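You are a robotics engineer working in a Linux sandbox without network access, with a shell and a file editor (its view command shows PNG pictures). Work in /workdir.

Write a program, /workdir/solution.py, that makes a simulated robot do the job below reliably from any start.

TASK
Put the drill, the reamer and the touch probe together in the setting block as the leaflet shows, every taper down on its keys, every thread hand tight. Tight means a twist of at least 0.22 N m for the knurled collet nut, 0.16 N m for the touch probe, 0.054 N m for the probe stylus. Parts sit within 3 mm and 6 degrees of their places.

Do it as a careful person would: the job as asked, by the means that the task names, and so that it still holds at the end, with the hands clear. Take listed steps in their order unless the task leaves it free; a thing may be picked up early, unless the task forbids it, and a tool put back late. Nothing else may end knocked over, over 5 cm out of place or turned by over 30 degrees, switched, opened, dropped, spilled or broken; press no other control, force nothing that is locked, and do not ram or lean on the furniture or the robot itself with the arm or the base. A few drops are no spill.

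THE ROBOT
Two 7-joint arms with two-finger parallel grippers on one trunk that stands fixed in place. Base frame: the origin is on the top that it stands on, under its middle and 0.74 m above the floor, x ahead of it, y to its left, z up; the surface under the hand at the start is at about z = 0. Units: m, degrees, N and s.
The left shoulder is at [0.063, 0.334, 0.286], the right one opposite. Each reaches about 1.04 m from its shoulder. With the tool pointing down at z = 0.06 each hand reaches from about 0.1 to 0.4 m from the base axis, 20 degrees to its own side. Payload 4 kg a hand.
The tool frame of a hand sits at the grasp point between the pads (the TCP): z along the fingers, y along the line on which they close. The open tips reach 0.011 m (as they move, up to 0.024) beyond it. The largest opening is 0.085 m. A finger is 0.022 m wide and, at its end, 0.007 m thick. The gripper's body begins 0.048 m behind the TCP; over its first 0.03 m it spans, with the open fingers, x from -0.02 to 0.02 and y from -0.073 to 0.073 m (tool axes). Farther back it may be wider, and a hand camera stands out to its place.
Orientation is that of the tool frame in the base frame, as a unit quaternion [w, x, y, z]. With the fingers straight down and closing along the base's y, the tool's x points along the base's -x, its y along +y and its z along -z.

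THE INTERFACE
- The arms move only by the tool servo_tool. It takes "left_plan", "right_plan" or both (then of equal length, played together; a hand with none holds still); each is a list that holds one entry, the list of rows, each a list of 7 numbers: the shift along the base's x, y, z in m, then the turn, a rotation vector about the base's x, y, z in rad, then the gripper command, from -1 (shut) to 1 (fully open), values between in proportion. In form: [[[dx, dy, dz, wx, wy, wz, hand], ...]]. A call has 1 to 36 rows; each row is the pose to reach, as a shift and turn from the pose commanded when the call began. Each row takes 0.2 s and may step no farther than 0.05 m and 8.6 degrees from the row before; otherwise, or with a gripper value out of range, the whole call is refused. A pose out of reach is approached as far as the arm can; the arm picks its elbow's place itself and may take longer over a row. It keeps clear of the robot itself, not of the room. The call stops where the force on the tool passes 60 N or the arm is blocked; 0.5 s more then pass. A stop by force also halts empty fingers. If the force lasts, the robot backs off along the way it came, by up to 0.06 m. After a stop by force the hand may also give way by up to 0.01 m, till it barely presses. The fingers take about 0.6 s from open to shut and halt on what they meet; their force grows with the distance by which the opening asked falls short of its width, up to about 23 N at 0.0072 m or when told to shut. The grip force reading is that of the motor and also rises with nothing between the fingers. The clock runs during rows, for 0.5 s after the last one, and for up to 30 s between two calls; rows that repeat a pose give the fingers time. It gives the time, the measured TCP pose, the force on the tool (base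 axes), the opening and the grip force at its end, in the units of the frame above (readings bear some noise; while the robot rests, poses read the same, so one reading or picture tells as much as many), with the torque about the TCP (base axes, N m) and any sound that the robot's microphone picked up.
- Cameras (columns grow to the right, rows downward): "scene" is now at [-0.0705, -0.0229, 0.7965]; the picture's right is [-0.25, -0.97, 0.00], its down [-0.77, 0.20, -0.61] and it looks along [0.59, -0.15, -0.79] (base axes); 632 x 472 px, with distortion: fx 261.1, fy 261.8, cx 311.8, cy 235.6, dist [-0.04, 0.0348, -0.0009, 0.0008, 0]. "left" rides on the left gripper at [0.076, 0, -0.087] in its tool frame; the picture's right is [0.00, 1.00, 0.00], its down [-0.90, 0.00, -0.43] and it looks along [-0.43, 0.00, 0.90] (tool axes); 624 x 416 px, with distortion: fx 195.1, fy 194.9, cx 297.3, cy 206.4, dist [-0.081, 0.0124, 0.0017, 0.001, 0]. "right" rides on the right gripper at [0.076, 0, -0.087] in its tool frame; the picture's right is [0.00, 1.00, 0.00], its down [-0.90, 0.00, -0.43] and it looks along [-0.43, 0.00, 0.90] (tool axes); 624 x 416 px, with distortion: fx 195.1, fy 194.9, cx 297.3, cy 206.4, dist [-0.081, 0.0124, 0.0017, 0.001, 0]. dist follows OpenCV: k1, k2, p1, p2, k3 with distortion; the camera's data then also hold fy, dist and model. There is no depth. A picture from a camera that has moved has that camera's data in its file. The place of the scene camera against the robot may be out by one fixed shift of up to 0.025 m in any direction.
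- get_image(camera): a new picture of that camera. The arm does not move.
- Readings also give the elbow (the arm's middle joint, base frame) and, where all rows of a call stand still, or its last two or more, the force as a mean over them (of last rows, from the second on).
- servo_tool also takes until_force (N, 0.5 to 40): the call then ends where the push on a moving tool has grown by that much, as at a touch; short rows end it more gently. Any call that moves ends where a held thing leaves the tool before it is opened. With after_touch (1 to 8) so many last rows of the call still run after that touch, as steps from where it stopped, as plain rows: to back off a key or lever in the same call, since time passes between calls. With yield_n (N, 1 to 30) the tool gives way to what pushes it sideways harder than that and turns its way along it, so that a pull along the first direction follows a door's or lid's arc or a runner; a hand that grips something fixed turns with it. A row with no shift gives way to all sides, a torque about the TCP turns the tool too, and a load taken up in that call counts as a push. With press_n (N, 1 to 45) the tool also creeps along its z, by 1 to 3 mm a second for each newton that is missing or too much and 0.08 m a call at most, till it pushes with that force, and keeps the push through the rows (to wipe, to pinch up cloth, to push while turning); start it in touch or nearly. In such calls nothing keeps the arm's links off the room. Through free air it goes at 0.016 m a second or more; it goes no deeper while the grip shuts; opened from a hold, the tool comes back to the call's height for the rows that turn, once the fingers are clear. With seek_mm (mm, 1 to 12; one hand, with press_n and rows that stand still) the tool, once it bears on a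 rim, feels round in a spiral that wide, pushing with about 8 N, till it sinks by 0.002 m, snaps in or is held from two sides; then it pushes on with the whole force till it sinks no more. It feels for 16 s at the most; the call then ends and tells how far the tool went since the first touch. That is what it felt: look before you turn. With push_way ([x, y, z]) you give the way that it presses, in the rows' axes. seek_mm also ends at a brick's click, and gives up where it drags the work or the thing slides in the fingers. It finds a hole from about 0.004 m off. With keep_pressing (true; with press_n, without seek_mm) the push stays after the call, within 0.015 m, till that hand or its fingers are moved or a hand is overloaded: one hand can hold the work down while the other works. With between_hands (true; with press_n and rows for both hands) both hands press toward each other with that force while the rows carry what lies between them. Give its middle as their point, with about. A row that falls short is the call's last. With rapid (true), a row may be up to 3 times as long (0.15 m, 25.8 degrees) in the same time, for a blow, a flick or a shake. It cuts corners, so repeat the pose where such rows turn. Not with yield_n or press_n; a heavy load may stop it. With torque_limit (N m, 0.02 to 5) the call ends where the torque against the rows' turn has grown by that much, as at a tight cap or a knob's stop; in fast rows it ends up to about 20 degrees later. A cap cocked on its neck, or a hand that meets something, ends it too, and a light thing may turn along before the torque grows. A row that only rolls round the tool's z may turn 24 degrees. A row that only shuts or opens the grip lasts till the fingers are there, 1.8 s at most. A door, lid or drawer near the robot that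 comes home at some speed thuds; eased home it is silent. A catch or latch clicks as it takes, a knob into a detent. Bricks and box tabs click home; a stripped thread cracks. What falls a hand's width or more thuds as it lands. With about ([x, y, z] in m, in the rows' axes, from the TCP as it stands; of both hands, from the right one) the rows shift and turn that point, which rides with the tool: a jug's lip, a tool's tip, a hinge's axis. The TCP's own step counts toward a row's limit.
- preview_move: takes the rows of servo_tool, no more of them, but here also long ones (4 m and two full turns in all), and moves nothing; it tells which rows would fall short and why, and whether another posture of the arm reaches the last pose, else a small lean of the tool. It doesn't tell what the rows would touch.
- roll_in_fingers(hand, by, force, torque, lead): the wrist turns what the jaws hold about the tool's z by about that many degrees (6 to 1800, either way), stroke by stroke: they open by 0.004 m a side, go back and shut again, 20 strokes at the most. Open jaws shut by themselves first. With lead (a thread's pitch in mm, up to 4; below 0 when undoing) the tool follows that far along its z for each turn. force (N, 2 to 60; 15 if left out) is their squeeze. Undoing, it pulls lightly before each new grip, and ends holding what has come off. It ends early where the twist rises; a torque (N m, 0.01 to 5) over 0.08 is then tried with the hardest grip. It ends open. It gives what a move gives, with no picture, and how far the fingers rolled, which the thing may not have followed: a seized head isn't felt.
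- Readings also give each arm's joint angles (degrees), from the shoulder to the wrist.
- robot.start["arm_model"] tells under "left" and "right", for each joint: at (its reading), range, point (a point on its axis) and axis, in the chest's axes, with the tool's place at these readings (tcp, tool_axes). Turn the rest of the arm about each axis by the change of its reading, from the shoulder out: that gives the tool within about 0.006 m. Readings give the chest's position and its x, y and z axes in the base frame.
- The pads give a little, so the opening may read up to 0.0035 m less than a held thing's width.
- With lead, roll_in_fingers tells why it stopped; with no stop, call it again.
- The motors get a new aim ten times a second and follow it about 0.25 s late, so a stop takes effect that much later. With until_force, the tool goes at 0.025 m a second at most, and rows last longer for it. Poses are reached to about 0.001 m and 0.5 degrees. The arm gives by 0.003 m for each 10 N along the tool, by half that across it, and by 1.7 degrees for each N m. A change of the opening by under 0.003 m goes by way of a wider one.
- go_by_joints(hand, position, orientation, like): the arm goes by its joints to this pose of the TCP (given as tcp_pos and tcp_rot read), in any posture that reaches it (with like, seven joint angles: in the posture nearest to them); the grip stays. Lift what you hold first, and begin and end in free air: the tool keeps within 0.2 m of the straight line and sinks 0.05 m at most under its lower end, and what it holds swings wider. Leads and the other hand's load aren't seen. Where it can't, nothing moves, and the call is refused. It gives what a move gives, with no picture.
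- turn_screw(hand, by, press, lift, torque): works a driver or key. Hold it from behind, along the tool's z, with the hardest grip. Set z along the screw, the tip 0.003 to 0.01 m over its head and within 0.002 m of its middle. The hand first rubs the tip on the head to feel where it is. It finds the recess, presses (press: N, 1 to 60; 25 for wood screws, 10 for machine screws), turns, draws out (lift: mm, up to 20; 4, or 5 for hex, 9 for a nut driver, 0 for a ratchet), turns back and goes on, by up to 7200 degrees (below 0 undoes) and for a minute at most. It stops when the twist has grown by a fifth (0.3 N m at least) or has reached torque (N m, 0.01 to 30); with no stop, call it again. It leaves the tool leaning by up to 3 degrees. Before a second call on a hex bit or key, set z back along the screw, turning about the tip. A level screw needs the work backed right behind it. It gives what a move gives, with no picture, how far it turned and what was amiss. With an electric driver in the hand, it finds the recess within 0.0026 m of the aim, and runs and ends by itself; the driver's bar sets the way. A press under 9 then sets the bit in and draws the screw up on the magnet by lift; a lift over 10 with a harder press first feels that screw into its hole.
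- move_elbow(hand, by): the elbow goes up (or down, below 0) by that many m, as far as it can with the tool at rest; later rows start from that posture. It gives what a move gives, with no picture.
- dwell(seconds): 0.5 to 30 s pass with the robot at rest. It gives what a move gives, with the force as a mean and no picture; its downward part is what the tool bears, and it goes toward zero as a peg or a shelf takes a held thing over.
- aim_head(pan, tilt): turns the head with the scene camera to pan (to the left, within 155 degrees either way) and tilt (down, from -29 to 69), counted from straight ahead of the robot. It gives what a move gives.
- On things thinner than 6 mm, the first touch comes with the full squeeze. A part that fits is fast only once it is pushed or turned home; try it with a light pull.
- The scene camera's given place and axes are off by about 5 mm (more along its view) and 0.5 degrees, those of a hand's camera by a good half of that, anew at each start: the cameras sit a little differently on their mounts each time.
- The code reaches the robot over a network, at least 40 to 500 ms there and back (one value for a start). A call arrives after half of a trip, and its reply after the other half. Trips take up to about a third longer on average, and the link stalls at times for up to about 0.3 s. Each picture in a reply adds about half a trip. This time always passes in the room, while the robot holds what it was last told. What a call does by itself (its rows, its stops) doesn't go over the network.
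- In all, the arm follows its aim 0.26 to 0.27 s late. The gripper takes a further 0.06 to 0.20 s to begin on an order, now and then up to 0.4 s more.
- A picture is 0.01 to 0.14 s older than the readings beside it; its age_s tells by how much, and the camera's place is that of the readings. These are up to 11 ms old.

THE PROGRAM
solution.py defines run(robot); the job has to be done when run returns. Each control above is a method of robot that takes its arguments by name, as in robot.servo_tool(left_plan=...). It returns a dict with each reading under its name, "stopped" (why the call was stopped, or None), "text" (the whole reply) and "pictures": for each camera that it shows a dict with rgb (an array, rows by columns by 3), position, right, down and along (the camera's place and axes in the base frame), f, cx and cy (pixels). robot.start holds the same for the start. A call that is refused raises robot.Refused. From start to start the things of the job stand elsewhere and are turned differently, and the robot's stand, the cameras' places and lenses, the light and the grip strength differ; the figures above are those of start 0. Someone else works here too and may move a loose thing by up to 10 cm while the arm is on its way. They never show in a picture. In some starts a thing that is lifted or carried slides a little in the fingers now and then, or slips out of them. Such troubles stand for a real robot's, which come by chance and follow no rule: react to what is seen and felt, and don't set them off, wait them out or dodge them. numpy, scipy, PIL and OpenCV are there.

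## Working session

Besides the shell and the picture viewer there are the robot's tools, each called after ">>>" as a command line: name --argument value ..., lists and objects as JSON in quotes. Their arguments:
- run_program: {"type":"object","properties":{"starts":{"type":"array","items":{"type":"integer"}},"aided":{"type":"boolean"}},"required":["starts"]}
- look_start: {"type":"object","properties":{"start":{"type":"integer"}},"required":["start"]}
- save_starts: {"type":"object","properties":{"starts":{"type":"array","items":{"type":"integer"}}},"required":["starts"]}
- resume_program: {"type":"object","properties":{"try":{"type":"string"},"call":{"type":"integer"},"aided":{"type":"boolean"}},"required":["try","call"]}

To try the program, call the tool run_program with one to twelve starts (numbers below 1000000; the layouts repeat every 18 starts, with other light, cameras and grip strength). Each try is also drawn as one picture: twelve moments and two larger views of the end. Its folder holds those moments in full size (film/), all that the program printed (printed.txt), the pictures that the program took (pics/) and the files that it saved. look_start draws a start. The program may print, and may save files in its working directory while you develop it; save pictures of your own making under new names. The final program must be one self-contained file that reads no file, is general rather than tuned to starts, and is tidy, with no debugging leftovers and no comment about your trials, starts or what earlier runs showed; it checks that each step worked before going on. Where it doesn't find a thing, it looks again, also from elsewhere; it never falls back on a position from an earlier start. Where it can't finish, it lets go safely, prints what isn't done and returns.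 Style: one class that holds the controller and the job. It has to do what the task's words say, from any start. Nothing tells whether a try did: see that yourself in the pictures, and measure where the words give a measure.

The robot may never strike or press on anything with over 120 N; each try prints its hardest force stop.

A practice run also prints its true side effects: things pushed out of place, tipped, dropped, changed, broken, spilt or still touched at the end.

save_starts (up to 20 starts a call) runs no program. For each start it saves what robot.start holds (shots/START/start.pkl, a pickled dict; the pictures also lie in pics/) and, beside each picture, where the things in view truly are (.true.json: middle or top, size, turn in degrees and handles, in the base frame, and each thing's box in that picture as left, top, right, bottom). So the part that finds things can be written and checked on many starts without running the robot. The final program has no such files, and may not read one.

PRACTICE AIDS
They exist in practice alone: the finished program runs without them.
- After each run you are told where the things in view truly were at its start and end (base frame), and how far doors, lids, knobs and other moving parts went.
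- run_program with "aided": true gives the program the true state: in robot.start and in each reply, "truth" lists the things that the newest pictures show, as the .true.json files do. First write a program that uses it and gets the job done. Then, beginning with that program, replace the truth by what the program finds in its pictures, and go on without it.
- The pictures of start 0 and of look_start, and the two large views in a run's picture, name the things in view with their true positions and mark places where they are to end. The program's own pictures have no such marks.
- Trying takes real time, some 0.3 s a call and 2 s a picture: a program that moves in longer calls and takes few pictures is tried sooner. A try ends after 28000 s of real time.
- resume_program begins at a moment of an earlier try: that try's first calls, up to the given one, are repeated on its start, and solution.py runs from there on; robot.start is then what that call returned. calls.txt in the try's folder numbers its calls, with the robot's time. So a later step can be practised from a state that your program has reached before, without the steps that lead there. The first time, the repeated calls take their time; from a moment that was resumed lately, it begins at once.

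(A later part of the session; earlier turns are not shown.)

```bash
cd /workdir/dev; cat a_geom.py b_parts.py
```

```text
"""Assembles a drill, a reamer and a touch probe in the setting block."""
from functools import lru_cache, partial
from itertools import product
from types import SimpleNamespace as Thing

import cv2
import numpy as np
from scipy import ndimage
from scipy.optimize import least_squares
from scipy.spatial.transform import Rotation

HANDS = ("left", "right")
OTHER = {"left": "right", "right": "left"}
X, Y, UP = np.eye(3)
DOWN = np.diag([-1.0, 1.0, -1.0])
MM = 0.001
FULL_OPENING = 0.085
CAMERA = np.array([0.076, 0.0, -0.087])


def unit(v):
    return v / np.maximum(np.linalg.norm(v, axis=-1, keepdims=True), 1e-12)


def norm(v):
    return np.linalg.norm(v, axis=-1)


def spin(axis, angle):
    """Rotation matrices about one unit axis, by an angle or an array of angles (rad)."""
    k = np.array([[0, -axis[2], axis[1]], [axis[2], 0, -axis[0]], [-axis[1], axis[0], 0]])
    angle = np.asarray(angle, float)[..., None, None]
    return np.eye(3) + np.sin(angle) * k + (1 - np.cos(angle)) * (k @ k)


def turn(axis, degrees):
    return spin(axis, np.radians(degrees))


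def from_rotvec(w):
    return Rotation.from_rotvec(w).as_matrix()


def to_rotvec(rot):
    return Rotation.from_matrix(rot).as_rotvec()


def heading(degrees):
    return turn(UP, degrees) @ X


def bearing(v):
    return np.degrees(np.arctan2(v[1], v[0]))


def angle_between(a, b):
    return np.degrees(np.arccos(np.clip(np.sum(unit(a) * unit(b), -1), -1, 1)))


def wrap(angle):
    return (angle + np.pi) % (2 * np.pi) - np.pi


def across(axis):
    """Two unit vectors square to an axis; the first is level."""
    a = np.cross(UP, axis)
    a = unit(a) if norm(a) > 1e-6 else X
    return a, np.cross(axis, a)


def swing(a, b):
    """The shortest rotation that takes unit vector a to b."""
    w = np.cross(a, b)
    return spin(unit(w) if norm(w) > 1e-9 else across(a)[0], np.arctan2(norm(w), a @ b))


def at_height(p, z):
    return np.array([p[0], p[1], z])


def tip_reach(opening):
    """How far the finger tips stand beyond the TCP at an opening."""
    lean = (opening / 2 - 0.0049) / 0.0572
    return min(0.024, 0.011 + 0.0572 * (np.sqrt(1 - lean ** 2) - 0.754))


def hand_spheres(opening):
    """Gripper, camera and wrist as spheres (x, y, z, radius) in the tool frame."""
    tip, half = tip_reach(opening), opening / 2
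    finger = [(x, half + y, tip, 0) for x in (-0.011, 0.011) for y in (0, 0.007)]
    finger += [(x, half + 0.0035, tip - 0.0035, 0.0035) for x in (-0.008, 0, 0.008)]
    finger += [(x, half + 0.0065, tip - z, 0.0067) for x in (-0.0055, 0.0055) for z in (0.011, 0.019, 0.027, 0.035)]
    finger += [(x, half + y, tip - 0.049, 0.0105) for x in (-0.009, 0.009) for y in (0.011, 0.021)]
    knuckle, root = np.array([half + 0.023, tip - 0.05]), np.array([0.062, tip - 0.098])
    finger += [(x, *(knuckle + s * (root - knuckle)), 0.012) for x in (-0.005, 0.005) for s in (0.3, 0.65, 1.0)]
    body = [(0, y, -0.068, 0.021) for y in (-0.022, 0, 0.022)]
    body += [(0, y, -0.09, 0.023) for y in (-0.025, 0.025)]
    body += [(0, 0, -z, 0.042) for z in (0.125, 0.16, 0.195, 0.23)]
    body += [(0.081, 0, -0.099, 0.025), (0.05, 0, -0.115, 0.018), (-0.045, 0, -0.098, 0.021)]
    body += [(0.06, y, -0.155, 0.023) for y in (-0.028, 0, 0.028)]
    return np.array(finger + [(x, -y, z, r) for x, y, z, r in finger] + body)


def box(centre, rot, half):
    return ("box", np.asarray(centre, float), rot, np.asarray(half, float))


def rod(a, b, radius):
    a, b = np.asarray(a, float), np.asarray(b, float)
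    return ("rod", (a + b) / 2, unit(b - a), np.array([radius, norm(b - a) / 2]))


def solid_distance(solid, points):
    """Signed distance of points from a box or a cylinder."""
    kind, centre, frame, half = solid
    d = points - centre
    if kind == "box":
        out = np.abs(d @ frame) - half
    else:
        h = d @ frame
        out = np.stack([np.sqrt(np.maximum(np.sum(d * d, -1) - h * h, 0)), np.abs(h)], -1) - half
    return norm(np.maximum(out, 0)) + np.minimum(out.max(-1), 0)


def clearance(spheres, solids, limit=0.06):
    """Least gap, up to a limit, between each set of spheres (..., n, 4) and the solids."""
    flat = spheres.reshape(-1, 4)
    gap = np.full(len(flat), limit)
    for solid in solids:
        reach = norm(solid[3]) + limit + flat[:, 3]
        d = flat[:, :3] - solid[1]
        near = np.flatnonzero(np.einsum("ij,ij->i", d, d) < reach * reach)
        if len(near):
            gap[near] = np.minimum(gap[near], solid_distance(solid, flat[near, :3]) - flat[near, 3])
    return gap.reshape(spheres.shape[:-1]).min(-1)


def placed(spheres, pos, rot):
    """Spheres of the tool frame carried to one or many poses."""
    centres = np.einsum("...ij,nj->...ni", rot, spheres[:, :3]) + np.asarray(pos)[..., None, :]
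    return np.concatenate([centres, np.broadcast_to(spheres[:, 3:], centres.shape[:-1] + (1,))], -1)


# ---------------------------------------------------------------- arm kinematics

def forward(arm, q):
    """Joint points, joint axes, TCP and tool axes for joint angles (..., 7) in rad."""
    q = np.asarray(q, float) - arm.at
    rot, shift = np.broadcast_to(np.eye(3), q.shape[:-1] + (3, 3)), np.zeros(q.shape[:-1] + (3,))
    points, axes = [], []
    for i in range(7):
        points.append(rot @ arm.points[i] + shift)
        axes.append(rot @ arm.axes[i])
        rot = rot @ spin(arm.axes[i], q[..., i])
        shift = points[-1] - rot @ arm.points[i]
    return np.stack(points, -2), np.stack(axes, -2), rot @ arm.tcp + shift, rot @ arm.tool


def make_arm(model, chest):
    arm = Thing(at=np.radians(model["at"]), limits=np.radians(model["range"]), points=model["point"] + chest,
                axes=unit(np.array(model["axis"])), tcp=model["tcp"] + chest,
                tool=Rotation.from_matrix(np.transpose(model["tool_axes"])).as_matrix())
    arm.points, arm.axes, arm.tcp, arm.tool = forward(arm, np.zeros(7))
    arm.at = np.zeros(7)
    arm.limits[2], arm.limits[5, 0] = np.radians([-125, 125]), np.radians(5)
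    arm.signs = np.sign(arm.axes.sum(1))
    arm.shoulder = at_height(arm.points[0], arm.points[1, 2])
    arm.upper, arm.fore, arm.hand = np.diff([*arm.points[[1, 3, 5], 2], arm.tcp[2]])
    return arm


def refine(arm, q, pos, rot, steps=4):
    """Newton steps from joint angles q toward a tool pose; returns the angles and what is missing."""
    for step in range(steps + 1):
        points, axes, tcp, tool = forward(arm, q)
        twist = np.cross(np.swapaxes(tool, -1, -2), np.swapaxes(rot, -1, -2)).sum(-2) / 2
        error = np.concatenate([pos - tcp, 0.2 * twist], -1)
        if step < steps:
            jac = np.concatenate([np.cross(axes, tcp[..., None, :] - points), 0.2 * axes], -1)
            square = np.swapaxes(jac, -1, -2) @ jac + 1e-5 * np.eye(6)
            q = q + np.clip((jac @ np.linalg.solve(square, error[..., None]))[..., 0], -0.4, 0.4)
    return q, norm(error)


def postures(arm, pos, rot, swivels):
    """Rough joint angles (poses, postures, 7) for tool poses, with the elbow swivelled by each of some angles."""
    def euler(r, sign):
        return np.stack([np.arctan2(sign * r[..., 1, 2], sign * r[..., 0, 2]),
                         sign * np.arccos(np.clip(r[..., 2, 2], -1, 1)),
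                         np.arctan2(sign * r[..., 2, 1], -sign * r[..., 2, 0])], -1)

    line = pos - arm.hand * rot[:, :, 2] - arm.shoulder
    span, line = norm(line), unit(line)
    bend = np.arccos(np.clip((span ** 2 - arm.upper ** 2 - arm.fore ** 2) / (2 * arm.upper * arm.fore), -1, 1))
    rise = np.arctan2(arm.fore * np.sin(bend), arm.upper + arm.fore * np.cos(bend))[:, None, None]
    side = unit(np.cross(UP, line))[:, None]
    top = np.cross(line[:, None], side)
    swivels = np.radians(swivels)[None, :, None]
    out = np.cos(swivels) * top + np.sin(swivels) * side
    upper = np.cos(rise) * line[:, None] + np.sin(rise) * out
    hinge = np.cross(out, line[:, None])
    frame = np.stack([np.cross(hinge, upper), hinge, upper], -1)
    wrist = np.swapaxes(frame @ spin(Y, bend)[:, None], -1, -2) @ (rot @ arm.tool.T)[:, None]
    bends = np.broadcast_to(bend[:, None, None], frame.shape[:2] + (1,))
    return np.concatenate([np.concatenate([euler(frame, s), bends, euler(wrist, arm.signs[5])], -1)
                           for s in (1, -1)], 1) * arm.signs


def limit_room(arm, q):
    return np.minimum(q - arm.limits[:, 0], arm.limits[:, 1] - q)


def effort(a, b):
    """How far apart two postures are; the big joints count most."""
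    return norm((b - a) * (1, 1, 0.8, 0.8, 0.5, 0.5, 0.35))


def link_spheres(points):
    """Upper arm, forearm and wrist as spheres, from the joint points."""
    rows = []
    for a, b, radius, count in ((1, 3, 0.056, 8), (3, 5, 0.05, 7), (5, 6, 0.046, 3)):
        for s in np.linspace(0, 1, count) if a < 5 else (0.25, 0.5):
            centre = points[..., a, :] * (1 - s) + points[..., b, :] * s
            rows.append(np.concatenate([centre, np.full(centre.shape[:-1] + (1,), radius)], -1))
    return np.stack(rows, -2)


# ---------------------------------------------------------------- the things of the job

BLACK, WHITE, RED, ORANGE, GOLD, TEAL, STEEL = range(7)

# Round things: (height, radius, colour up to the next point) in mm, along the axis as they stand in the end.
TAPER = [(-64, 0, STEEL), (-64, 3.5, STEEL), (-62, 5.3, STEEL), (-58, 5.3, STEEL), (-56, 3.5, STEEL), (-51, 3.5, STEEL),
         (-51, 6.5, STEEL), (-47, 6.5, STEEL), (-47, 8.8, STEEL)]
FLANGE = [(0, 15.8), (0, 23), (10.5, 23), (12.5, 19.5), (14.5, 19.5), (16.5, 23), (21, 23)]
PROFILES = {
    "chuck": TAPER + [(h, r, BLACK) for h, r in FLANGE]
             + [(21, 16, BLACK), (31, 16, STEEL), (43, 16, STEEL), (43, 15.6, STEEL), (54, 15.6, STEEL), (54, 12.5, STEEL), (29, 9.5, STEEL), (29, 0, STEEL)],
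    "shank": TAPER + [(h, r, STEEL) for h, r in FLANGE]
             + [(21, 16, STEEL), (30, 16, STEEL), (30, 6, STEEL), (43, 6, STEEL), (43, 0, STEEL)],
    "collet": [(0, 5.3, STEEL), (0, 9.6, STEEL), (26, 12.5, STEEL), (31, 12.5, STEEL), (34, 11.6, STEEL), (34, 5.6, BLACK)],
    "nut": [(0, 16.5, BLACK), (0, 21.5, BLACK), (22, 21.5, BLACK), (22, 20.5, BLACK), (27, 20.5, BLACK), (27, 9, BLACK),
            (23, 9, BLACK), (23, 16.5, BLACK)],
    "probe": [(14, 0, BLACK), (14, 6, BLACK), (0, 6, BLACK), (0, 22, BLACK), (14, 22, RED), (26, 22, WHITE), (28, 22, WHITE),
              (34, 15.5, WHITE), (34, 7.8, STEEL), (42, 7.8, STEEL), (42, 2.4, BLACK), (35, 2.4, BLACK), (35, 0, BLACK)],
    "drill": [(0, 0, GOLD), (0, 5, GOLD), (86, 5, GOLD), (89, 0, GOLD)],
    "reamer": [(0, 0, STEEL), (0, 5, STEEL), (44, 5, STEEL), (46, 4.6, STEEL), (76, 4.6, STEEL), (76, 0, STEEL)],
    "stylus": [(0, 0, STEEL), (0, 2, STEEL), (6, 2, STEEL), (6, 6.3, STEEL), (20, 6.3, STEEL), (20, 1.7, STEEL),
               (48.5, 1.7, RED), (50, 3.1, RED), (52.7, 3.1, RED), (54.5, 1, RED), (54.5, 0, RED)],
    "socket": [(12, 0, STEEL), (12, 26.6, STEEL), (77.7, 26.6, STEEL), (77.7, 16.8, STEEL), (30, 9.5, STEEL), (30, 0, STEEL)],
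    "cup": [(8, 0, RED), (8, 26.6, RED), (74, 26.6, RED), (74, 16.3, RED), (28, 10, RED), (28, 0, RED)],
}

# The same as cylinders (from, to, radius), for keeping clear of them.
HULLS = {
    "chuck": [(-64, -47, 6.5), (-47, -30, 11.3), (-30, -15, 13.5), (-15, 0, 15.8), (0, 21, 23), (21, 54, 16)],
    "shank": [(-64, -47, 6.5), (-47, -30, 11.3), (-30, -15, 13.5), (-15, 0, 15.8), (0, 21, 23), (21, 30, 16), (30, 43, 6)],
    "collet": [(0, 34, 12.5)],
    "nut": [(0, 27, 21.5)],
    "probe": [(0, 31, 22), (31, 42, 8)],
    "drill": [(0, 89, 5)],
    "reamer": [(0, 76, 5)],
    "stylus": [(0, 6, 2), (6, 20, 6.5), (20, 54.5, 3)],
}
HULLS = {kind: np.array(rods) * MM for kind, rods in HULLS.items()}

# How each kind may rest on the bench (the rise of its axis in degrees), and the least score that counts as seeing it.
RESTS = {"chuck": (1, 15, -90), "nut": (90, -90, 0), "probe": (90, 0, -44), "shank": (0, 16), "collet": (90, -90, 7),
         "drill": (0, 90), "reamer": (0, 90), "stylus": (0, -8)}
LEAST = {"chuck": 0.15, "nut": 0.28, "probe": 0.22, "shank": 0.075, "collet": 0.12, "drill": 0.2, "reamer": 0.12, "stylus": 0.12}

# What stays hidden of a part in its seat or in its hole of the board: all below this height on its axis.
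SUNK = {"chuck": -0.001, "shank": -0.001, "collet": 0.025, "drill": 0.034, "reamer": 0.034, "nut": -0.001, "probe": -0.001,
        "stylus": 0.005}

# Heights over the bench of a part's origin: clear of what it goes on, surely in or on, and home; then the play it has.
SEATS = {kind: Thing(clear=clear, entered=entered, home=home, play=play) for kinds, clear, entered, home, play in (
    (("chuck", "shank"), 0.152, 0.11, 0.078, 0.004), (("collet",), 0.136, 0.121, 0.108, 0.0025),
    (("drill", "reamer"), 0.146, 0.128, 0.108, 0.0012), (("nut",), 0.203, 0.1275, 0.12, 0.0015),
    (("probe",), 0.125, 0.116, 0.108, 0.0015), (("stylus",), 0.154, 0.1486, 0.1445, 0.0008)) for kind in kinds}

# Pitch (mm) and the twist (N m) to tighten with, well over what the task asks for.
THREADS = {"nut": (1.5, 0.4), "probe": (1.5, 0.33), "stylus": (0.7, 0.11)}

# Where to hold: height on the axis, width, reach of the tips past that point, how firm that is, and the angles of the
# hand to the axis, best first. A weak grip may sag and serves to move a part aside; a slight one only to pull it along.
FIRM, WEAK, SLIGHT = range(3)
ASLANT = (0, 20, 35, 48, 60, 75, 90, 120, 135)
ACROSS = (90, 75, 110, 55, 130, 40, 145)
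ON_HOLDER = [(0.012, 0.046, 0.013, FIRM, (55, 45, 65, 75, 35, 90, 110, 130)), (-0.014, 0.03, 0.011, SLIGHT, (90, 110, 130)),
             (-0.034, 0.0245, 0.008, SLIGHT, ACROSS), (-0.057, 0.0106, 0.004, SLIGHT, ACROSS)]
GRIPS = {
    "chuck": ON_HOLDER + [(0.043, 0.0315, 0.011, FIRM, (0,)), (0.038, 0.0318, 0.011, WEAK, (75, 90, 55, 40))],
    "shank": ON_HOLDER + [(0.026, 0.032, 0.0035, FIRM, (0,)), (0.033, 0.032, 0.011, WEAK, (90, 75))],
    "collet": [(0.03, 0.025, 0.0045, FIRM, ASLANT), (0.02, 0.025, 0.008, WEAK, (90, 120, 135, 160, 180))],
    "drill": [(0.07, 0.01, 0.012, FIRM, ASLANT[:2]), (0.056, 0.01, 0.01, FIRM, ASLANT[2:]), (0.025, 0.01, 0.01, WEAK, ACROSS),
              (0.08, 0.01, 0.005, SLIGHT, ACROSS), (0.007, 0.01, 0.005, SLIGHT, ACROSS)],
    "reamer": [(0.06, 0.0095, 0.012, FIRM, ASLANT[:2]), (0.054, 0.0095, 0.01, FIRM, ASLANT[2:]), (0.025, 0.01, 0.01, WEAK, ACROSS),
               (0.069, 0.0095, 0.005, SLIGHT, ACROSS), (0.007, 0.01, 0.005, SLIGHT, ACROSS)],
    "nut": [(0.016, 0.043, 0.006, FIRM, ASLANT), (0.008, 0.043, 0.006, WEAK, (160, 180))],
    "probe": [(0.016, 0.044, 0.008, FIRM, ASLANT), (0.008, 0.044, 0.006, WEAK, (160, 180))],
    "stylus": [(0.015, 0.0128, 0.005, FIRM, ASLANT), (0.045, 0.005, 0.004, SLIGHT, ACROSS)],
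}

# The steps of the leaflet: what goes on which socket, counted from the left as seen from the front.
STEPS = [[("chuck", 0), ("chuck", 1), ("shank", 2)], [("collet", 0), ("collet", 1)], [("drill", 0), ("reamer", 1)],
         [("nut", 0), ("nut", 1)], [("probe", 2)], [("stylus", 2)]]

HOLDERS = ("chuck", "shank")
HOVER, LIFT, RELEASE = 0.06, 0.09, 0.014
PECKS = np.array([size * heading(angle) for size, first in ((1, 0), (1.75, 30), (2.1, 0)) for angle in range(first, 360, 60)])
WALL = 0.39
HOLES = (-0.06, 0, 0.06)
HOLE_FLOORS = {"drill": 0.004, "reamer": 0.004, "stylus": 0.016}
SOCKETS = np.array([-0.1, 0, 0.1])
CUPS = np.array([-0.08, 0, 0.08])
LANDMARKS = {"block": [("socket", (x, 0, 0.0777)) for x in SOCKETS], "carrier": [("cup", (0, y, 0.074)) for y in CUPS]}
LEAFLET = turn(X, -28.9)


def part_solids(part):
    return [rod(part.pos + a * part.axis, part.pos + b * part.axis, r) for a, b, r in HULLS[part.kind]]


def part_spheres(kind, pos, axis):
    rows = []
    for a, b, r in HULLS[kind]:
        inset = min(0.7 * r, (b - a) / 2)
        for h in np.linspace(a + inset, b - inset, int((b - a - 2 * inset) / max(r, 0.008)) + 2):
            rows.append((*(pos + h * axis), r))
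    return np.array(rows)


def upright(axis):
    return abs(axis[2]) > 0.9999


def has_room(kind, pos, axis, solids):
    """Whether a part could be at a pose without reaching into the solids."""
    return clearance(part_spheres(kind, pos, axis), solids) > -max(0.003, 0.3 * HULLS[kind][:, 2].max())


def fixture_solids(name, pos, rot):
    """The block, carrier, board or leaflet at a place: its flat foot first, then what stands on it."""
    def slab(centre, half, frame=np.eye(3)):
        return box(pos + rot @ centre, rot @ frame, half)

    def post(x, y, top, radius):
        return rod(pos + rot @ (x, y, 0), pos + rot @ (x, y, top), radius)

    if name == "block":
        return [slab((0, 0, 0.006), (0.15, 0.04, 0.006))] + [post(x, 0, 0.084, 0.0265) for x in SOCKETS]
    if name == "carrier":
        return [slab((0, 0, 0.004), (0.05, 0.115, 0.004))] + [post(0, y, 0.074, 0.0275) for y in CUPS]
    if name == "board":
        return [slab((0, 0, 0.011), (0.05, 0.09, 0.011))]
    return [slab((0, 0, 0.002), (0.214, 0.1, 0.002)), slab((0, -0.023, 0.1325), (0.215, 0.007, 0.155), LEAFLET),
            slab((0, 0.04, 0.1), (0.015, 0.055, 0.1))]


@lru_cache(None)
def grips_of(kind):
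    """The ways to hold a kind of part, as its place in the tool frame, cheapest first."""
    grips = []
    for height, width, depth, hold, tilts in GRIPS[kind]:
        for rank, tilt in enumerate(tilts):
            for side, shallow in product((1, -1), (0, 0.35, 0.6, 0.8)) if tilt % 180 else [(1, 0)]:
                axis = turn(Y, -side * tilt) @ -UP
                corner = side * shallow * 0.011 * np.sign(90 - tilt)
                point = np.array([corner, 0, tip_reach(width) - (1 - shallow) * depth])
                grip = Thing(kind=kind, pos=point - height * axis, axis=axis, height=height, width=width, tilt=tilt,
                             hold=min(hold + (shallow > 0.5 + 0.2 * (hold == FIRM) and kind in HOLDERS), SLIGHT),
                             cost=0.3 * rank + 4 * shallow + 2 * hold + (tilt > 0 and tilts[0] < 40))
                if clearance(hand_spheres(width), part_solids(grip)) > -0.002:
                    grips.append(grip)
    return sorted(grips, key=lambda grip: grip.cost)


def tool_poses(grip, pos, axis, step=15):
    """The poses of the tool, all round the axis, that hold a part at a pose with a grip."""
    y = turn(axis, np.arange(0, 360, step)) @ across(axis)[0]
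    inner = unit(Y - grip.axis[1] * grip.axis)
    rot = np.stack([0 * y + axis, y, np.cross(axis, y)], -1) @ np.array([grip.axis, inner, np.cross(grip.axis, inner)])
    rot = rot[rot[:, 2, 2] < -0.2]
    return pos - rot @ grip.pos, rot
```

```bash
cd /workdir/dev; cat g_job.py | head -420
```

```text
    # ------------------------------------------------------------ planning how to hold a part

    def plan_pick(self, hand, part, grip, move=LIFT * UP, spin_room=0):
        """The best way for a hand to come to a part with a grip, and to move it or else to twist it."""
        pos, rot = tool_poses(grip, part.pos, part.axis)
        others = self.things([part])
        shut = placed(hand_spheres(grip.width), pos, rot)
        keep = ((shut[..., 2] - shut[..., 3]).min(-1) > 0.0008) & (clearance(shut, others) > 0.0003)
        pos, rot, best = pos[keep], rot[keep], None
        for margin, price in ((0.02, 0), (0.012, 0.8), (0.007, 2)) if keep.any() else ():
            opening = grip.width + margin
            gap = clearance(placed(hand_spheres(opening), pos, rot), others)
            costs = price + 2 * ramp(gap, 0.01, 0) + 8 * np.abs(rot[:, 2, 1])
            chains = []
            for p, r in zip(pos, rot):
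                way = [p - back * r[:, 2] for back in (HOVER, 0.04, 0.025, 0.012, 0)]
                turns = [turn(UP, -angle) @ r for angle in range(20, spin_room + 1, 20)]
                way += [p] * len(turns) or [p + share * move for share in (0.12, 0.3, 0.5, 0.75, 1)]
                chains.append((np.array(way), np.array([r] * (len(way) - len(turns)) + turns)))
            found = self.choose(hand, chains, costs, others, 0.0005, opening=opening, load=np.zeros((0, 4)), alone=True)
            if found and (best is None or found.cost < best.cost):
                best = Thing(**vars(found), part=part, hand=hand, grip=grip, opening=opening, rot=rot[found.index], move=move)
            if best and gap[best.index] > 0.008:
                break
        return best

    def plan_put(self, hand, part, grip, targets, start=None):
        """The best way to bring a part to one of some targets (position, axis, rise over it) and to draw back."""
        chains, goals = [], []
        for target in targets:
            for p, r in zip(*tool_poses(grip, *target[:2], 15 if len(targets) < 3 else 45)):
                way = [p + rise * UP for rise in np.linspace(target[2], 0, 5)] + [p - back * r[:, 2] for back in (0.03, HOVER)]
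                chains.append((np.array(way), np.array([r] * 7)))
                goals.append((target, r))
        best = self.choose(hand, chains, [3 * abs(r[2, 1]) for _, r in goals], self.things([part]), 0.001, start,
                           opening=grip.width + RELEASE, load=np.zeros((0, 4)), alone=True)
        return best and Thing(**vars(best), target=goals[best.index][0], rot=goals[best.index][1])

    def plan(self, part, targets, hold, hands, move=LIFT * UP):
        """The best hand, grip and way to make a move with a part and to take it on to one of some targets, or None."""
        best = None
        for grip, hand in product(grips_of(part.kind), hands):
            price = grip.cost + 1.2 * (hand != self.active)
            if grip.hold > hold or (best and price + 0.5 + best.total / 5 > best.total):
                continue
            pick = self.plan_pick(hand, part, grip, move)
            if pick and not (best and price + pick.cost > best.total):
                put = self.plan_put(hand, part, grip, targets, pick.last) if targets else Thing(cost=0)
                if put and not (best and price + pick.cost + put.cost > best.total):
                    best = Thing(**vars(pick), total=price + pick.cost + put.cost, targets=targets)
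        return best

    def seat_target(self, kind, socket):
        seat = SEATS[kind]
        return [(self.socket(socket, seat.entered - 0.003), UP, seat.clear - seat.entered + 0.025)]

    def free_targets(self, part, standing):
        """Poses for a part on a clear piece of the bench near the block."""
        grid = ground_grid(self.work, self.places["block"][1], 0.45, 0.27, 0.03).reshape(-1, 3)
        gap = clearance(np.c_[grid + 0.01 * UP, np.zeros(len(grid))][:, None], self.things() + self.trunk + self.feet(0.15), 0.11)
        spots = peaks(grid, 8 * gap - norm(grid - self.work) + self.random.uniform(0, 0.1, len(grid)) - 9 * (gap < 0.075), 0.08, 4)
        axes = [UP] if standing else [heading(angle) for angle in self.random.uniform(0, 60) + np.arange(0, 360, 60)]
        return [(spot + (sags(part.kind, axis).max() + 0.002) * UP - middle_of(part.kind) * axis, axis, LIFT)
                for spot in spots for axis in axes]

    def plan_seat(self, part, socket, hands=HANDS):
        """A way to take a part straight to its socket."""
        return self.plan(part, self.seat_target(part.kind, socket), FIRM, hands)

    def plan_aside(self, part, hands=HANDS):
        """A way to set a part down where it is easier to get at: on its foot if it can stand, else on its side."""
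        for standing in (True, False)[90 not in RESTS[part.kind]:]:
            plan = self.plan(part, self.free_targets(part, standing), WEAK, hands)
            if plan:
                return plan
        return None

    def plan_pull(self, part, hands=HANDS):
        """A way to pull a part along the bench, out of a place where it cannot be lifted."""
        moves = np.array([length * heading(angle) for length in (0.04, 0.07, 0.1) for angle in range(0, 360, 10)])
        body = part_spheres(part.kind, part.pos + 0.002 * UP, part.axis)
        way = placed(body, np.linspace(0 * moves, moves, 12), np.eye(3))
        gap = clearance(way, self.things([part]) + self.trunk + self.walls + self.feet(0.06), 0.07)
        gain = 30 * (gap[-1] - gap[0]) + 0.5 * np.abs(unit(moves) @ part.axis) - 9 * (gap.min(0) < min(gap[0, 0], 0) - 0.002)
        for move in peaks(moves[gain > 0], gain[gain > 0], 0.029, 5):
            plan = self.plan(part, [], SLIGHT, hands, move)
            if plan:
                return plan
        return None

    def plan_room(self, part):
        """A way to move another part, if that is what keeps the hand from this one."""
        others = [other for other in self.loose() if other is not part and self.shape(other) == other.kind]
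        for other in sorted(others, key=lambda other: norm(other.pos - part.pos))[:3]:
            pos, other.pos = other.pos, None
            helps = self.plan(part, [], WEAK, HANDS)
            other.pos = pos
            for planner in (self.plan_aside, self.plan_pull) if helps else ():
                plan = planner(other)
                if plan:
                    return plan, partial(planner, other)
        return None, None

    # ------------------------------------------------------------ handling a part

    def approach(self, hand, pos, rot, back, **options):
        """Comes to a pose from the side of back in shortening steps, which leaves the joints' friction little effect."""
        for left in (0.012, 0.005, 0):
            reply = self.line(hand, pos + left * back, rot, rest=int(left < 0.01), **options)
            if reply["stopped"]:
                return norm(self.pose(hand)[0] - pos)
        return 0

    def carry_pose(self, hand):
        pos, rot = self.pose(hand)
        grip = self.held[hand].grip
        return pos + rot @ grip.pos, rot @ grip.axis

    def holds_well(self, hand):
        return abs(self.gap(hand) - self.held[hand].grip.width + 0.0005) < 0.0035

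    def check_hold(self, hand):
        if self.gap(hand) < 0.0015:
            raise Setback(f"the {self.held[hand].kind} has slipped out")

    def fumble(self, hand, why):
        """Lets go of what is not the part as it was seen, and counts that part as missing."""
        part = self.held[hand]
        place = part.pos
        self.fumbles.append((part.kind, place))
        self.release(hand)
        self.lose(part, place)
        raise Setback(f"the {part.kind} {why}")

    def take(self, plan, views=()):
        """Goes over a part, makes sure that it is still there, and grips it."""
        part, hand, grip = plan.part, plan.hand, plan.grip
        self.use(hand)
        self.fingers(hand, plan.opening)
        self.travel(hand, plan.first)
        if views:
            view = self.snap(hand)
            pos, axis, score = self.refit(part, [*views, view])
            fresh = judge(self.shape(part), [view], pos, axis, 0.01)
            print("   hover", round(score, 2), round(fresh, 2), round(in_sight(self.shape(part), view, pos, axis), 2), (pos - part.pos) * 1000, self.miss(part, pos, axis))  # DEBUG
            if norm(pos - part.pos) > 0.004 or (fresh < 0.4 * score and in_sight(self.shape(part), view, pos, axis) > 0.3):
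                raise Setback(f"the {part.kind} has moved")
            part.pos, part.axis = pos, axis
        rot = swing(plan.rot @ grip.axis, part.axis) @ plan.rot
        if self.approach(hand, part.pos - rot @ grip.pos, rot, -rot[:, 2], until_force=8) > 0.003:
            raise Setback(f"the hand met something on its way to the {part.kind}")
        self.fingers(hand, 0)
        pos, rot = self.pose(hand)
        point, axis = (part.pos + grip.height * part.axis - pos) @ rot * (1, 0, 1), unit(part.axis @ rot * (1, 0, 1))
        part.grip, part.misses = Thing(**{**vars(grip), "pos": point - grip.height * axis, "axis": axis}), 0
        self.held[hand] = part
        if not self.holds_well(hand):
            self.fumble(hand, "is not between the fingers")
        self.inspect_grip(hand)  # DEBUG

    def lift(self, hand):
        if self.shift(hand, 0.03 * UP, step=0.005, until_force=25)["stopped"] and self.gap(hand) > 0.0015:
            self.fumble(hand, "is stuck")
        self.unseat(self.held[hand])
        self.check_hold(hand)
        self.unhindered(hand, self.shift(hand, (LIFT - 0.03) * UP, step=0.015))

    def pull(self, hand, move):
        self.shift(hand, 0.002 * UP)
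        self.shift(hand, move, step=0.004, until_force=10)
        self.shift(hand, -0.002 * UP)
        self.release(hand)

    def inspect_grip(self, hand):
        """Looks at how the part sits in the fingers, for it may have slid."""
        part, view = self.held[hand], self.snap(hand)
        (tcp, rot), (pos, axis) = self.pose(hand), self.carry_pose(hand)
        print("   in hand", part.kind, part.grip.tilt, round(part.grip.cost, 1), "believed", self.miss(part, pos, axis, rot))  # DEBUG

    def bring(self, hand, targets):
        """Carries the held part over the best of some targets; returns that target and the tool's axes there."""
        part = self.held[hand]
        put = self.plan_put(hand, part, part.grip, targets)
        if put is None:
            part.misses += 2
            raise Setback(f"the {part.kind} cannot be brought to its place as it is held")
        self.travel(hand, put.first)
        self.inspect_grip(hand)
        return put.target, swing(put.rot @ part.grip.axis, put.target[1]) @ put.rot

    def release(self, hand):
        """Lets go of the part where it is and draws the hand back."""
        part = self.held[hand]
        part.pos, part.axis = self.carry_pose(hand)
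        if part.socket is not None:
            part.pos, part.axis = self.socket(part.socket, part.pos[2]), UP
        elif abs(part.axis[2]) > 0.985:
            part.axis = np.sign(part.axis[2]) * UP
        self.fingers(hand, max(part.grip.width, self.gap(hand)) + RELEASE)
        self.held[hand] = None
        self.shift(hand, -self.pose(hand)[1][:, 2] * (HOVER if part.grip.tilt else LIFT), step=0.015)

    def set_down(self, hand, targets=None):
        """Puts the held part on a clear piece of the bench."""
        part = self.held[hand]
        for standing in (True, False)[90 not in RESTS[part.kind]:] if targets is None else ():
            targets = self.free_targets(part, standing)
            if self.plan_put(hand, part, part.grip, targets):
                break
        (pos, _, _), rot = self.bring(hand, targets)
        pos = pos - rot @ part.grip.pos
        if not self.line(hand, pos + 0.015 * UP, rot, until_force=3)["stopped"]:
            self.line(hand, pos - 0.006 * UP, rot, step=0.002, until_force=3)
        self.check_hold(hand)
        self.release(hand)

    def press(self, hand, **options):
        self.play(hand, [(np.zeros(3), np.zeros(3))] * 8, press_n=7, push_way=[0, 0, -1], **options)

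    def insert(self, hand, socket):
        """Lowers the held part into or onto its place by feel; tells whether it is surely in."""
        def height():
            self.check_hold(hand)
            print("   foot", self.carry_pose(hand)[0] - self.socket(socket, 0))  # DEBUG
            return self.carry_pose(hand)[0][2]

        part = self.held[hand]
        seat = SEATS[part.kind]
        rot = self.bring(hand, self.seat_target(part.kind, socket))[1]
        base = self.socket(socket, 0) - rot @ part.grip.pos
        touched = self.approach(hand, base + seat.clear * UP, rot, UP, until_force=5)
        if not touched and seat.clear - seat.entered > 0.05:
            touched = self.line(hand, base + (seat.entered + 0.022) * UP, rot, step=0.005, rest=1, until_force=5)["stopped"]
        if not touched:
            self.line(hand, base + (seat.home - 0.003) * UP, rot, step=0.0025, until_force=4)
        if height() > min(seat.entered, seat.home + 0.008):
            self.press(hand)
        if height() > seat.entered:
            self.press(hand, seek_mm=4 + 3 * part.misses)
        if height() > seat.entered + SLIDE:
            part.misses += 1
            self.shift(hand, max(0.02, seat.clear + 0.02 - height()) * UP, step=0.01)
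            raise Setback(f"the {part.kind} does not go in")
        part.socket = socket
        return height() < seat.entered

    def fasten(self, hand):
        """Turns a holder till it drops over its keys and they stop it, turns a thread tight, or presses a part home."""
        part = self.held[hand]
        part.tries += 1
        if part.kind in HOLDERS:
            reply = self.shift(hand, np.zeros(3), -np.radians(180) * UP, press_n=6, torque_limit=0.15)
            part.tight = "torque" in (reply["stopped"] or "")
        elif part.kind in THREADS:
            pitch, torque = THREADS[part.kind]
            for _ in range(2):
                reply = self.call("roll_in_fingers", hand=hand, by=900, lead=pitch, torque=torque)
                self.opening[hand] = self.gap(hand)
                part.rolled += reply["fingers rolled"]
                part.tight = "torque asked" in (reply["stopped"] or "")
                if reply["stopped"]:
                    break
        else:
            self.press(hand)
            part.tight = True

    def unscrew(self, hand):
        pitch, torque = THREADS[self.held[hand].kind]
        for _ in range(2):
            if self.call("roll_in_fingers", hand=hand, by=-900, lead=-pitch, torque=1.5 * torque)["stopped"]:
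                break
        self.fingers(hand, 0)

    # ------------------------------------------------------------ the job

    def pick_up(self, plan, replan):
        """Looks at a part closely, plans anew and grips it; returns the plan, or None if things have changed."""
        self.use(plan.hand)
        views = self.observe(plan.hand, plan.part)
        plan = views and (replan([plan.hand]) or replan())
        if plan:
            print("   plan", plan.part.kind, plan.hand, plan.grip.tilt, plan.grip.height, round(plan.grip.cost, 1), round(plan.opening, 3), round(plan.total, 1), replan.func.__name__)  # DEBUG
            self.take(plan, views)
        return plan or None

    def move_aside(self, plan, replan):
        plan = self.pick_up(plan, replan)
        if plan and plan.targets:
            self.lift(plan.hand)
            self.set_down(plan.hand, plan.targets)
        elif plan:
            self.pull(plan.hand, plan.move)

    def fetch(self, items):
        """Lifts a part for one of some empty places; where none can be taken as it lies, it makes one easier to get at."""
        for part in self.parts:
            if part.pos is None:
                self.hunt(part, [socket for kind, socket in items if kind == part.kind])
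                if part.socket is not None:
                    return
        choices = [(part, socket) for kind, socket in items for part in self.loose() if part.kind == kind]
        if not choices:
            raise Setback(f"the {items[0][0]} was not found")
        for kind, socket in items:
            plans = [plan for part, place in choices if place == socket and (plan := self.plan_seat(part, socket))]
            if plans:
                plan = min(plans, key=lambda plan: plan.total)
                plan = self.pick_up(plan, partial(self.plan_seat, plan.part, socket))
                if plan:
                    self.lift(plan.hand)
                return
        parts = [part for part in self.loose() if any(part is choice for choice, _ in choices)]
        for planner, part in product((self.plan_aside, self.plan_pull), parts):
            plan = planner(part)
            if plan:
                return self.move_aside(plan, partial(planner, part))
        for part in parts:
            plan, replan = self.plan_room(part)
            if plan:
                return self.move_aside(plan, replan)
        for part in parts:
            self.observe(self.active, part)
        raise Setback(f"the {parts[0].kind} cannot be gripped where it is")

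    def deliver(self, hand, items):
        """Puts the held part in an empty place of its kind, or back on the bench if it is not held well for that."""
        part = self.held[hand]
        self.check_hold(hand)
        sockets = [socket for kind, socket in items if kind == part.kind and part.grip.hold == FIRM
                   and self.plan_put(hand, part, part.grip, self.seat_target(kind, socket))]
        if not sockets or part.misses > 1 or not self.holds_well(hand):
            return self.set_down(hand)
        if self.insert(hand, sockets[0]) and (part.grip.tilt == 0 or part.kind not in (*HOLDERS, *THREADS)):
            self.fasten(hand)
        self.release(hand)

    def regrip(self, part):
        """Grips a part on its socket from above."""
        grip = next(grip for grip in grips_of(part.kind) if grip.tilt == 0)
        for hand in (self.active, OTHER[self.active]):
            plan = self.plan_pick(hand, part, grip, spin_room=180 if part.kind in HOLDERS else 20)
            if plan:
                return self.take(plan)
        raise Setback(f"the {part.kind} cannot be reached on its socket")

    def finish(self, part):
        """Measures a part on its socket; if it is not home and tight, fastens it further or takes it out again."""
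        seat = SEATS[part.kind]
        self.measure(self.active, part)
        if part.pos is None:
            return
        home = part.pos[2] < seat.home + 0.003 and (part.kind not in THREADS or part.rolled > 700)
        part.done = home and part.tight
        if part.done:
            return
        jammed = part.tries > 2 or (part.tight and part.kind in THREADS)
        self.regrip(part)
        if part.pos[2] < seat.entered + 0.001 and not jammed:
            self.fasten(self.active)
            self.release(self.active)
        else:
            if part.rolled:
                self.unscrew(self.active)
            self.lift(self.active)

    def advance(self, step):
        """Does what is next for a step of the leaflet."""
        placed_parts = [part for part in self.parts if (part.kind, part.socket) in step]
        empty = [item for item in step if item not in [(part.kind, part.socket) for part in placed_parts]]
        unfinished = [part for part in placed_parts if not part.done]
        if self.held[self.active]:
            self.deliver(self.active, empty)
        elif unfinished:
            self.finish(unfinished[0])
        else:
            self.fetch(empty)

    def recover(self):
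        """After a setback: sees what the hand still holds, and gets it clear of the things round it."""
        hand = self.active
        part, (pos, rot) = self.held[hand], self.pose(hand)
        if part and part.socket is not None:
            self.release(hand)
        elif part and self.shift(hand, np.zeros(3), rest=1)[hand + "_opening"] < 0.0015:
            self.held[hand] = None
            self.lose(part, pos)
        if self.room(hand, self.joints(hand), self.things()) < 0.012:
            self.shift(hand, 0.05 * (UP if self.held[hand] else -rot[:, 2]), step=0.01, until_force=15)

    def persist(self, action, finished, passes):
        """Repeats an action till its end is reached, through setbacks; returns what stands in the way, or None."""
        trouble = None
        for _ in range(passes):
            try:
                print("==", self.state["t"], sum(p.done for p in self.parts))  # DEBUG
                if trouble:
                    self.recover()
                trouble = None
                action()
                if finished():
                    return None
            except (Setback, self.robot.Refused, ValueError) as setback:
                trouble = setback
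                print("SETBACK", setback, "" if type(setback) is Setback else traceback.format_exc())  # DEBUG
        return trouble or "it does not come right"

    def open_items(self, step):
        return [item for item in step if item not in [(part.kind, part.socket) for part in self.parts if part.done]]

    def withdraw(self):
        """Sets down what the hand still holds and raises both arms."""
        self.recover()
        if self.held[self.active]:
            self.set_down(self.active)
        for hand in (self.active, OTHER[self.active]) if "block" in self.places else ():
            self.park(hand)

    def work_through(self):
        """Does the steps of the leaflet in their order, gets the hands clear and tells how it went."""
```

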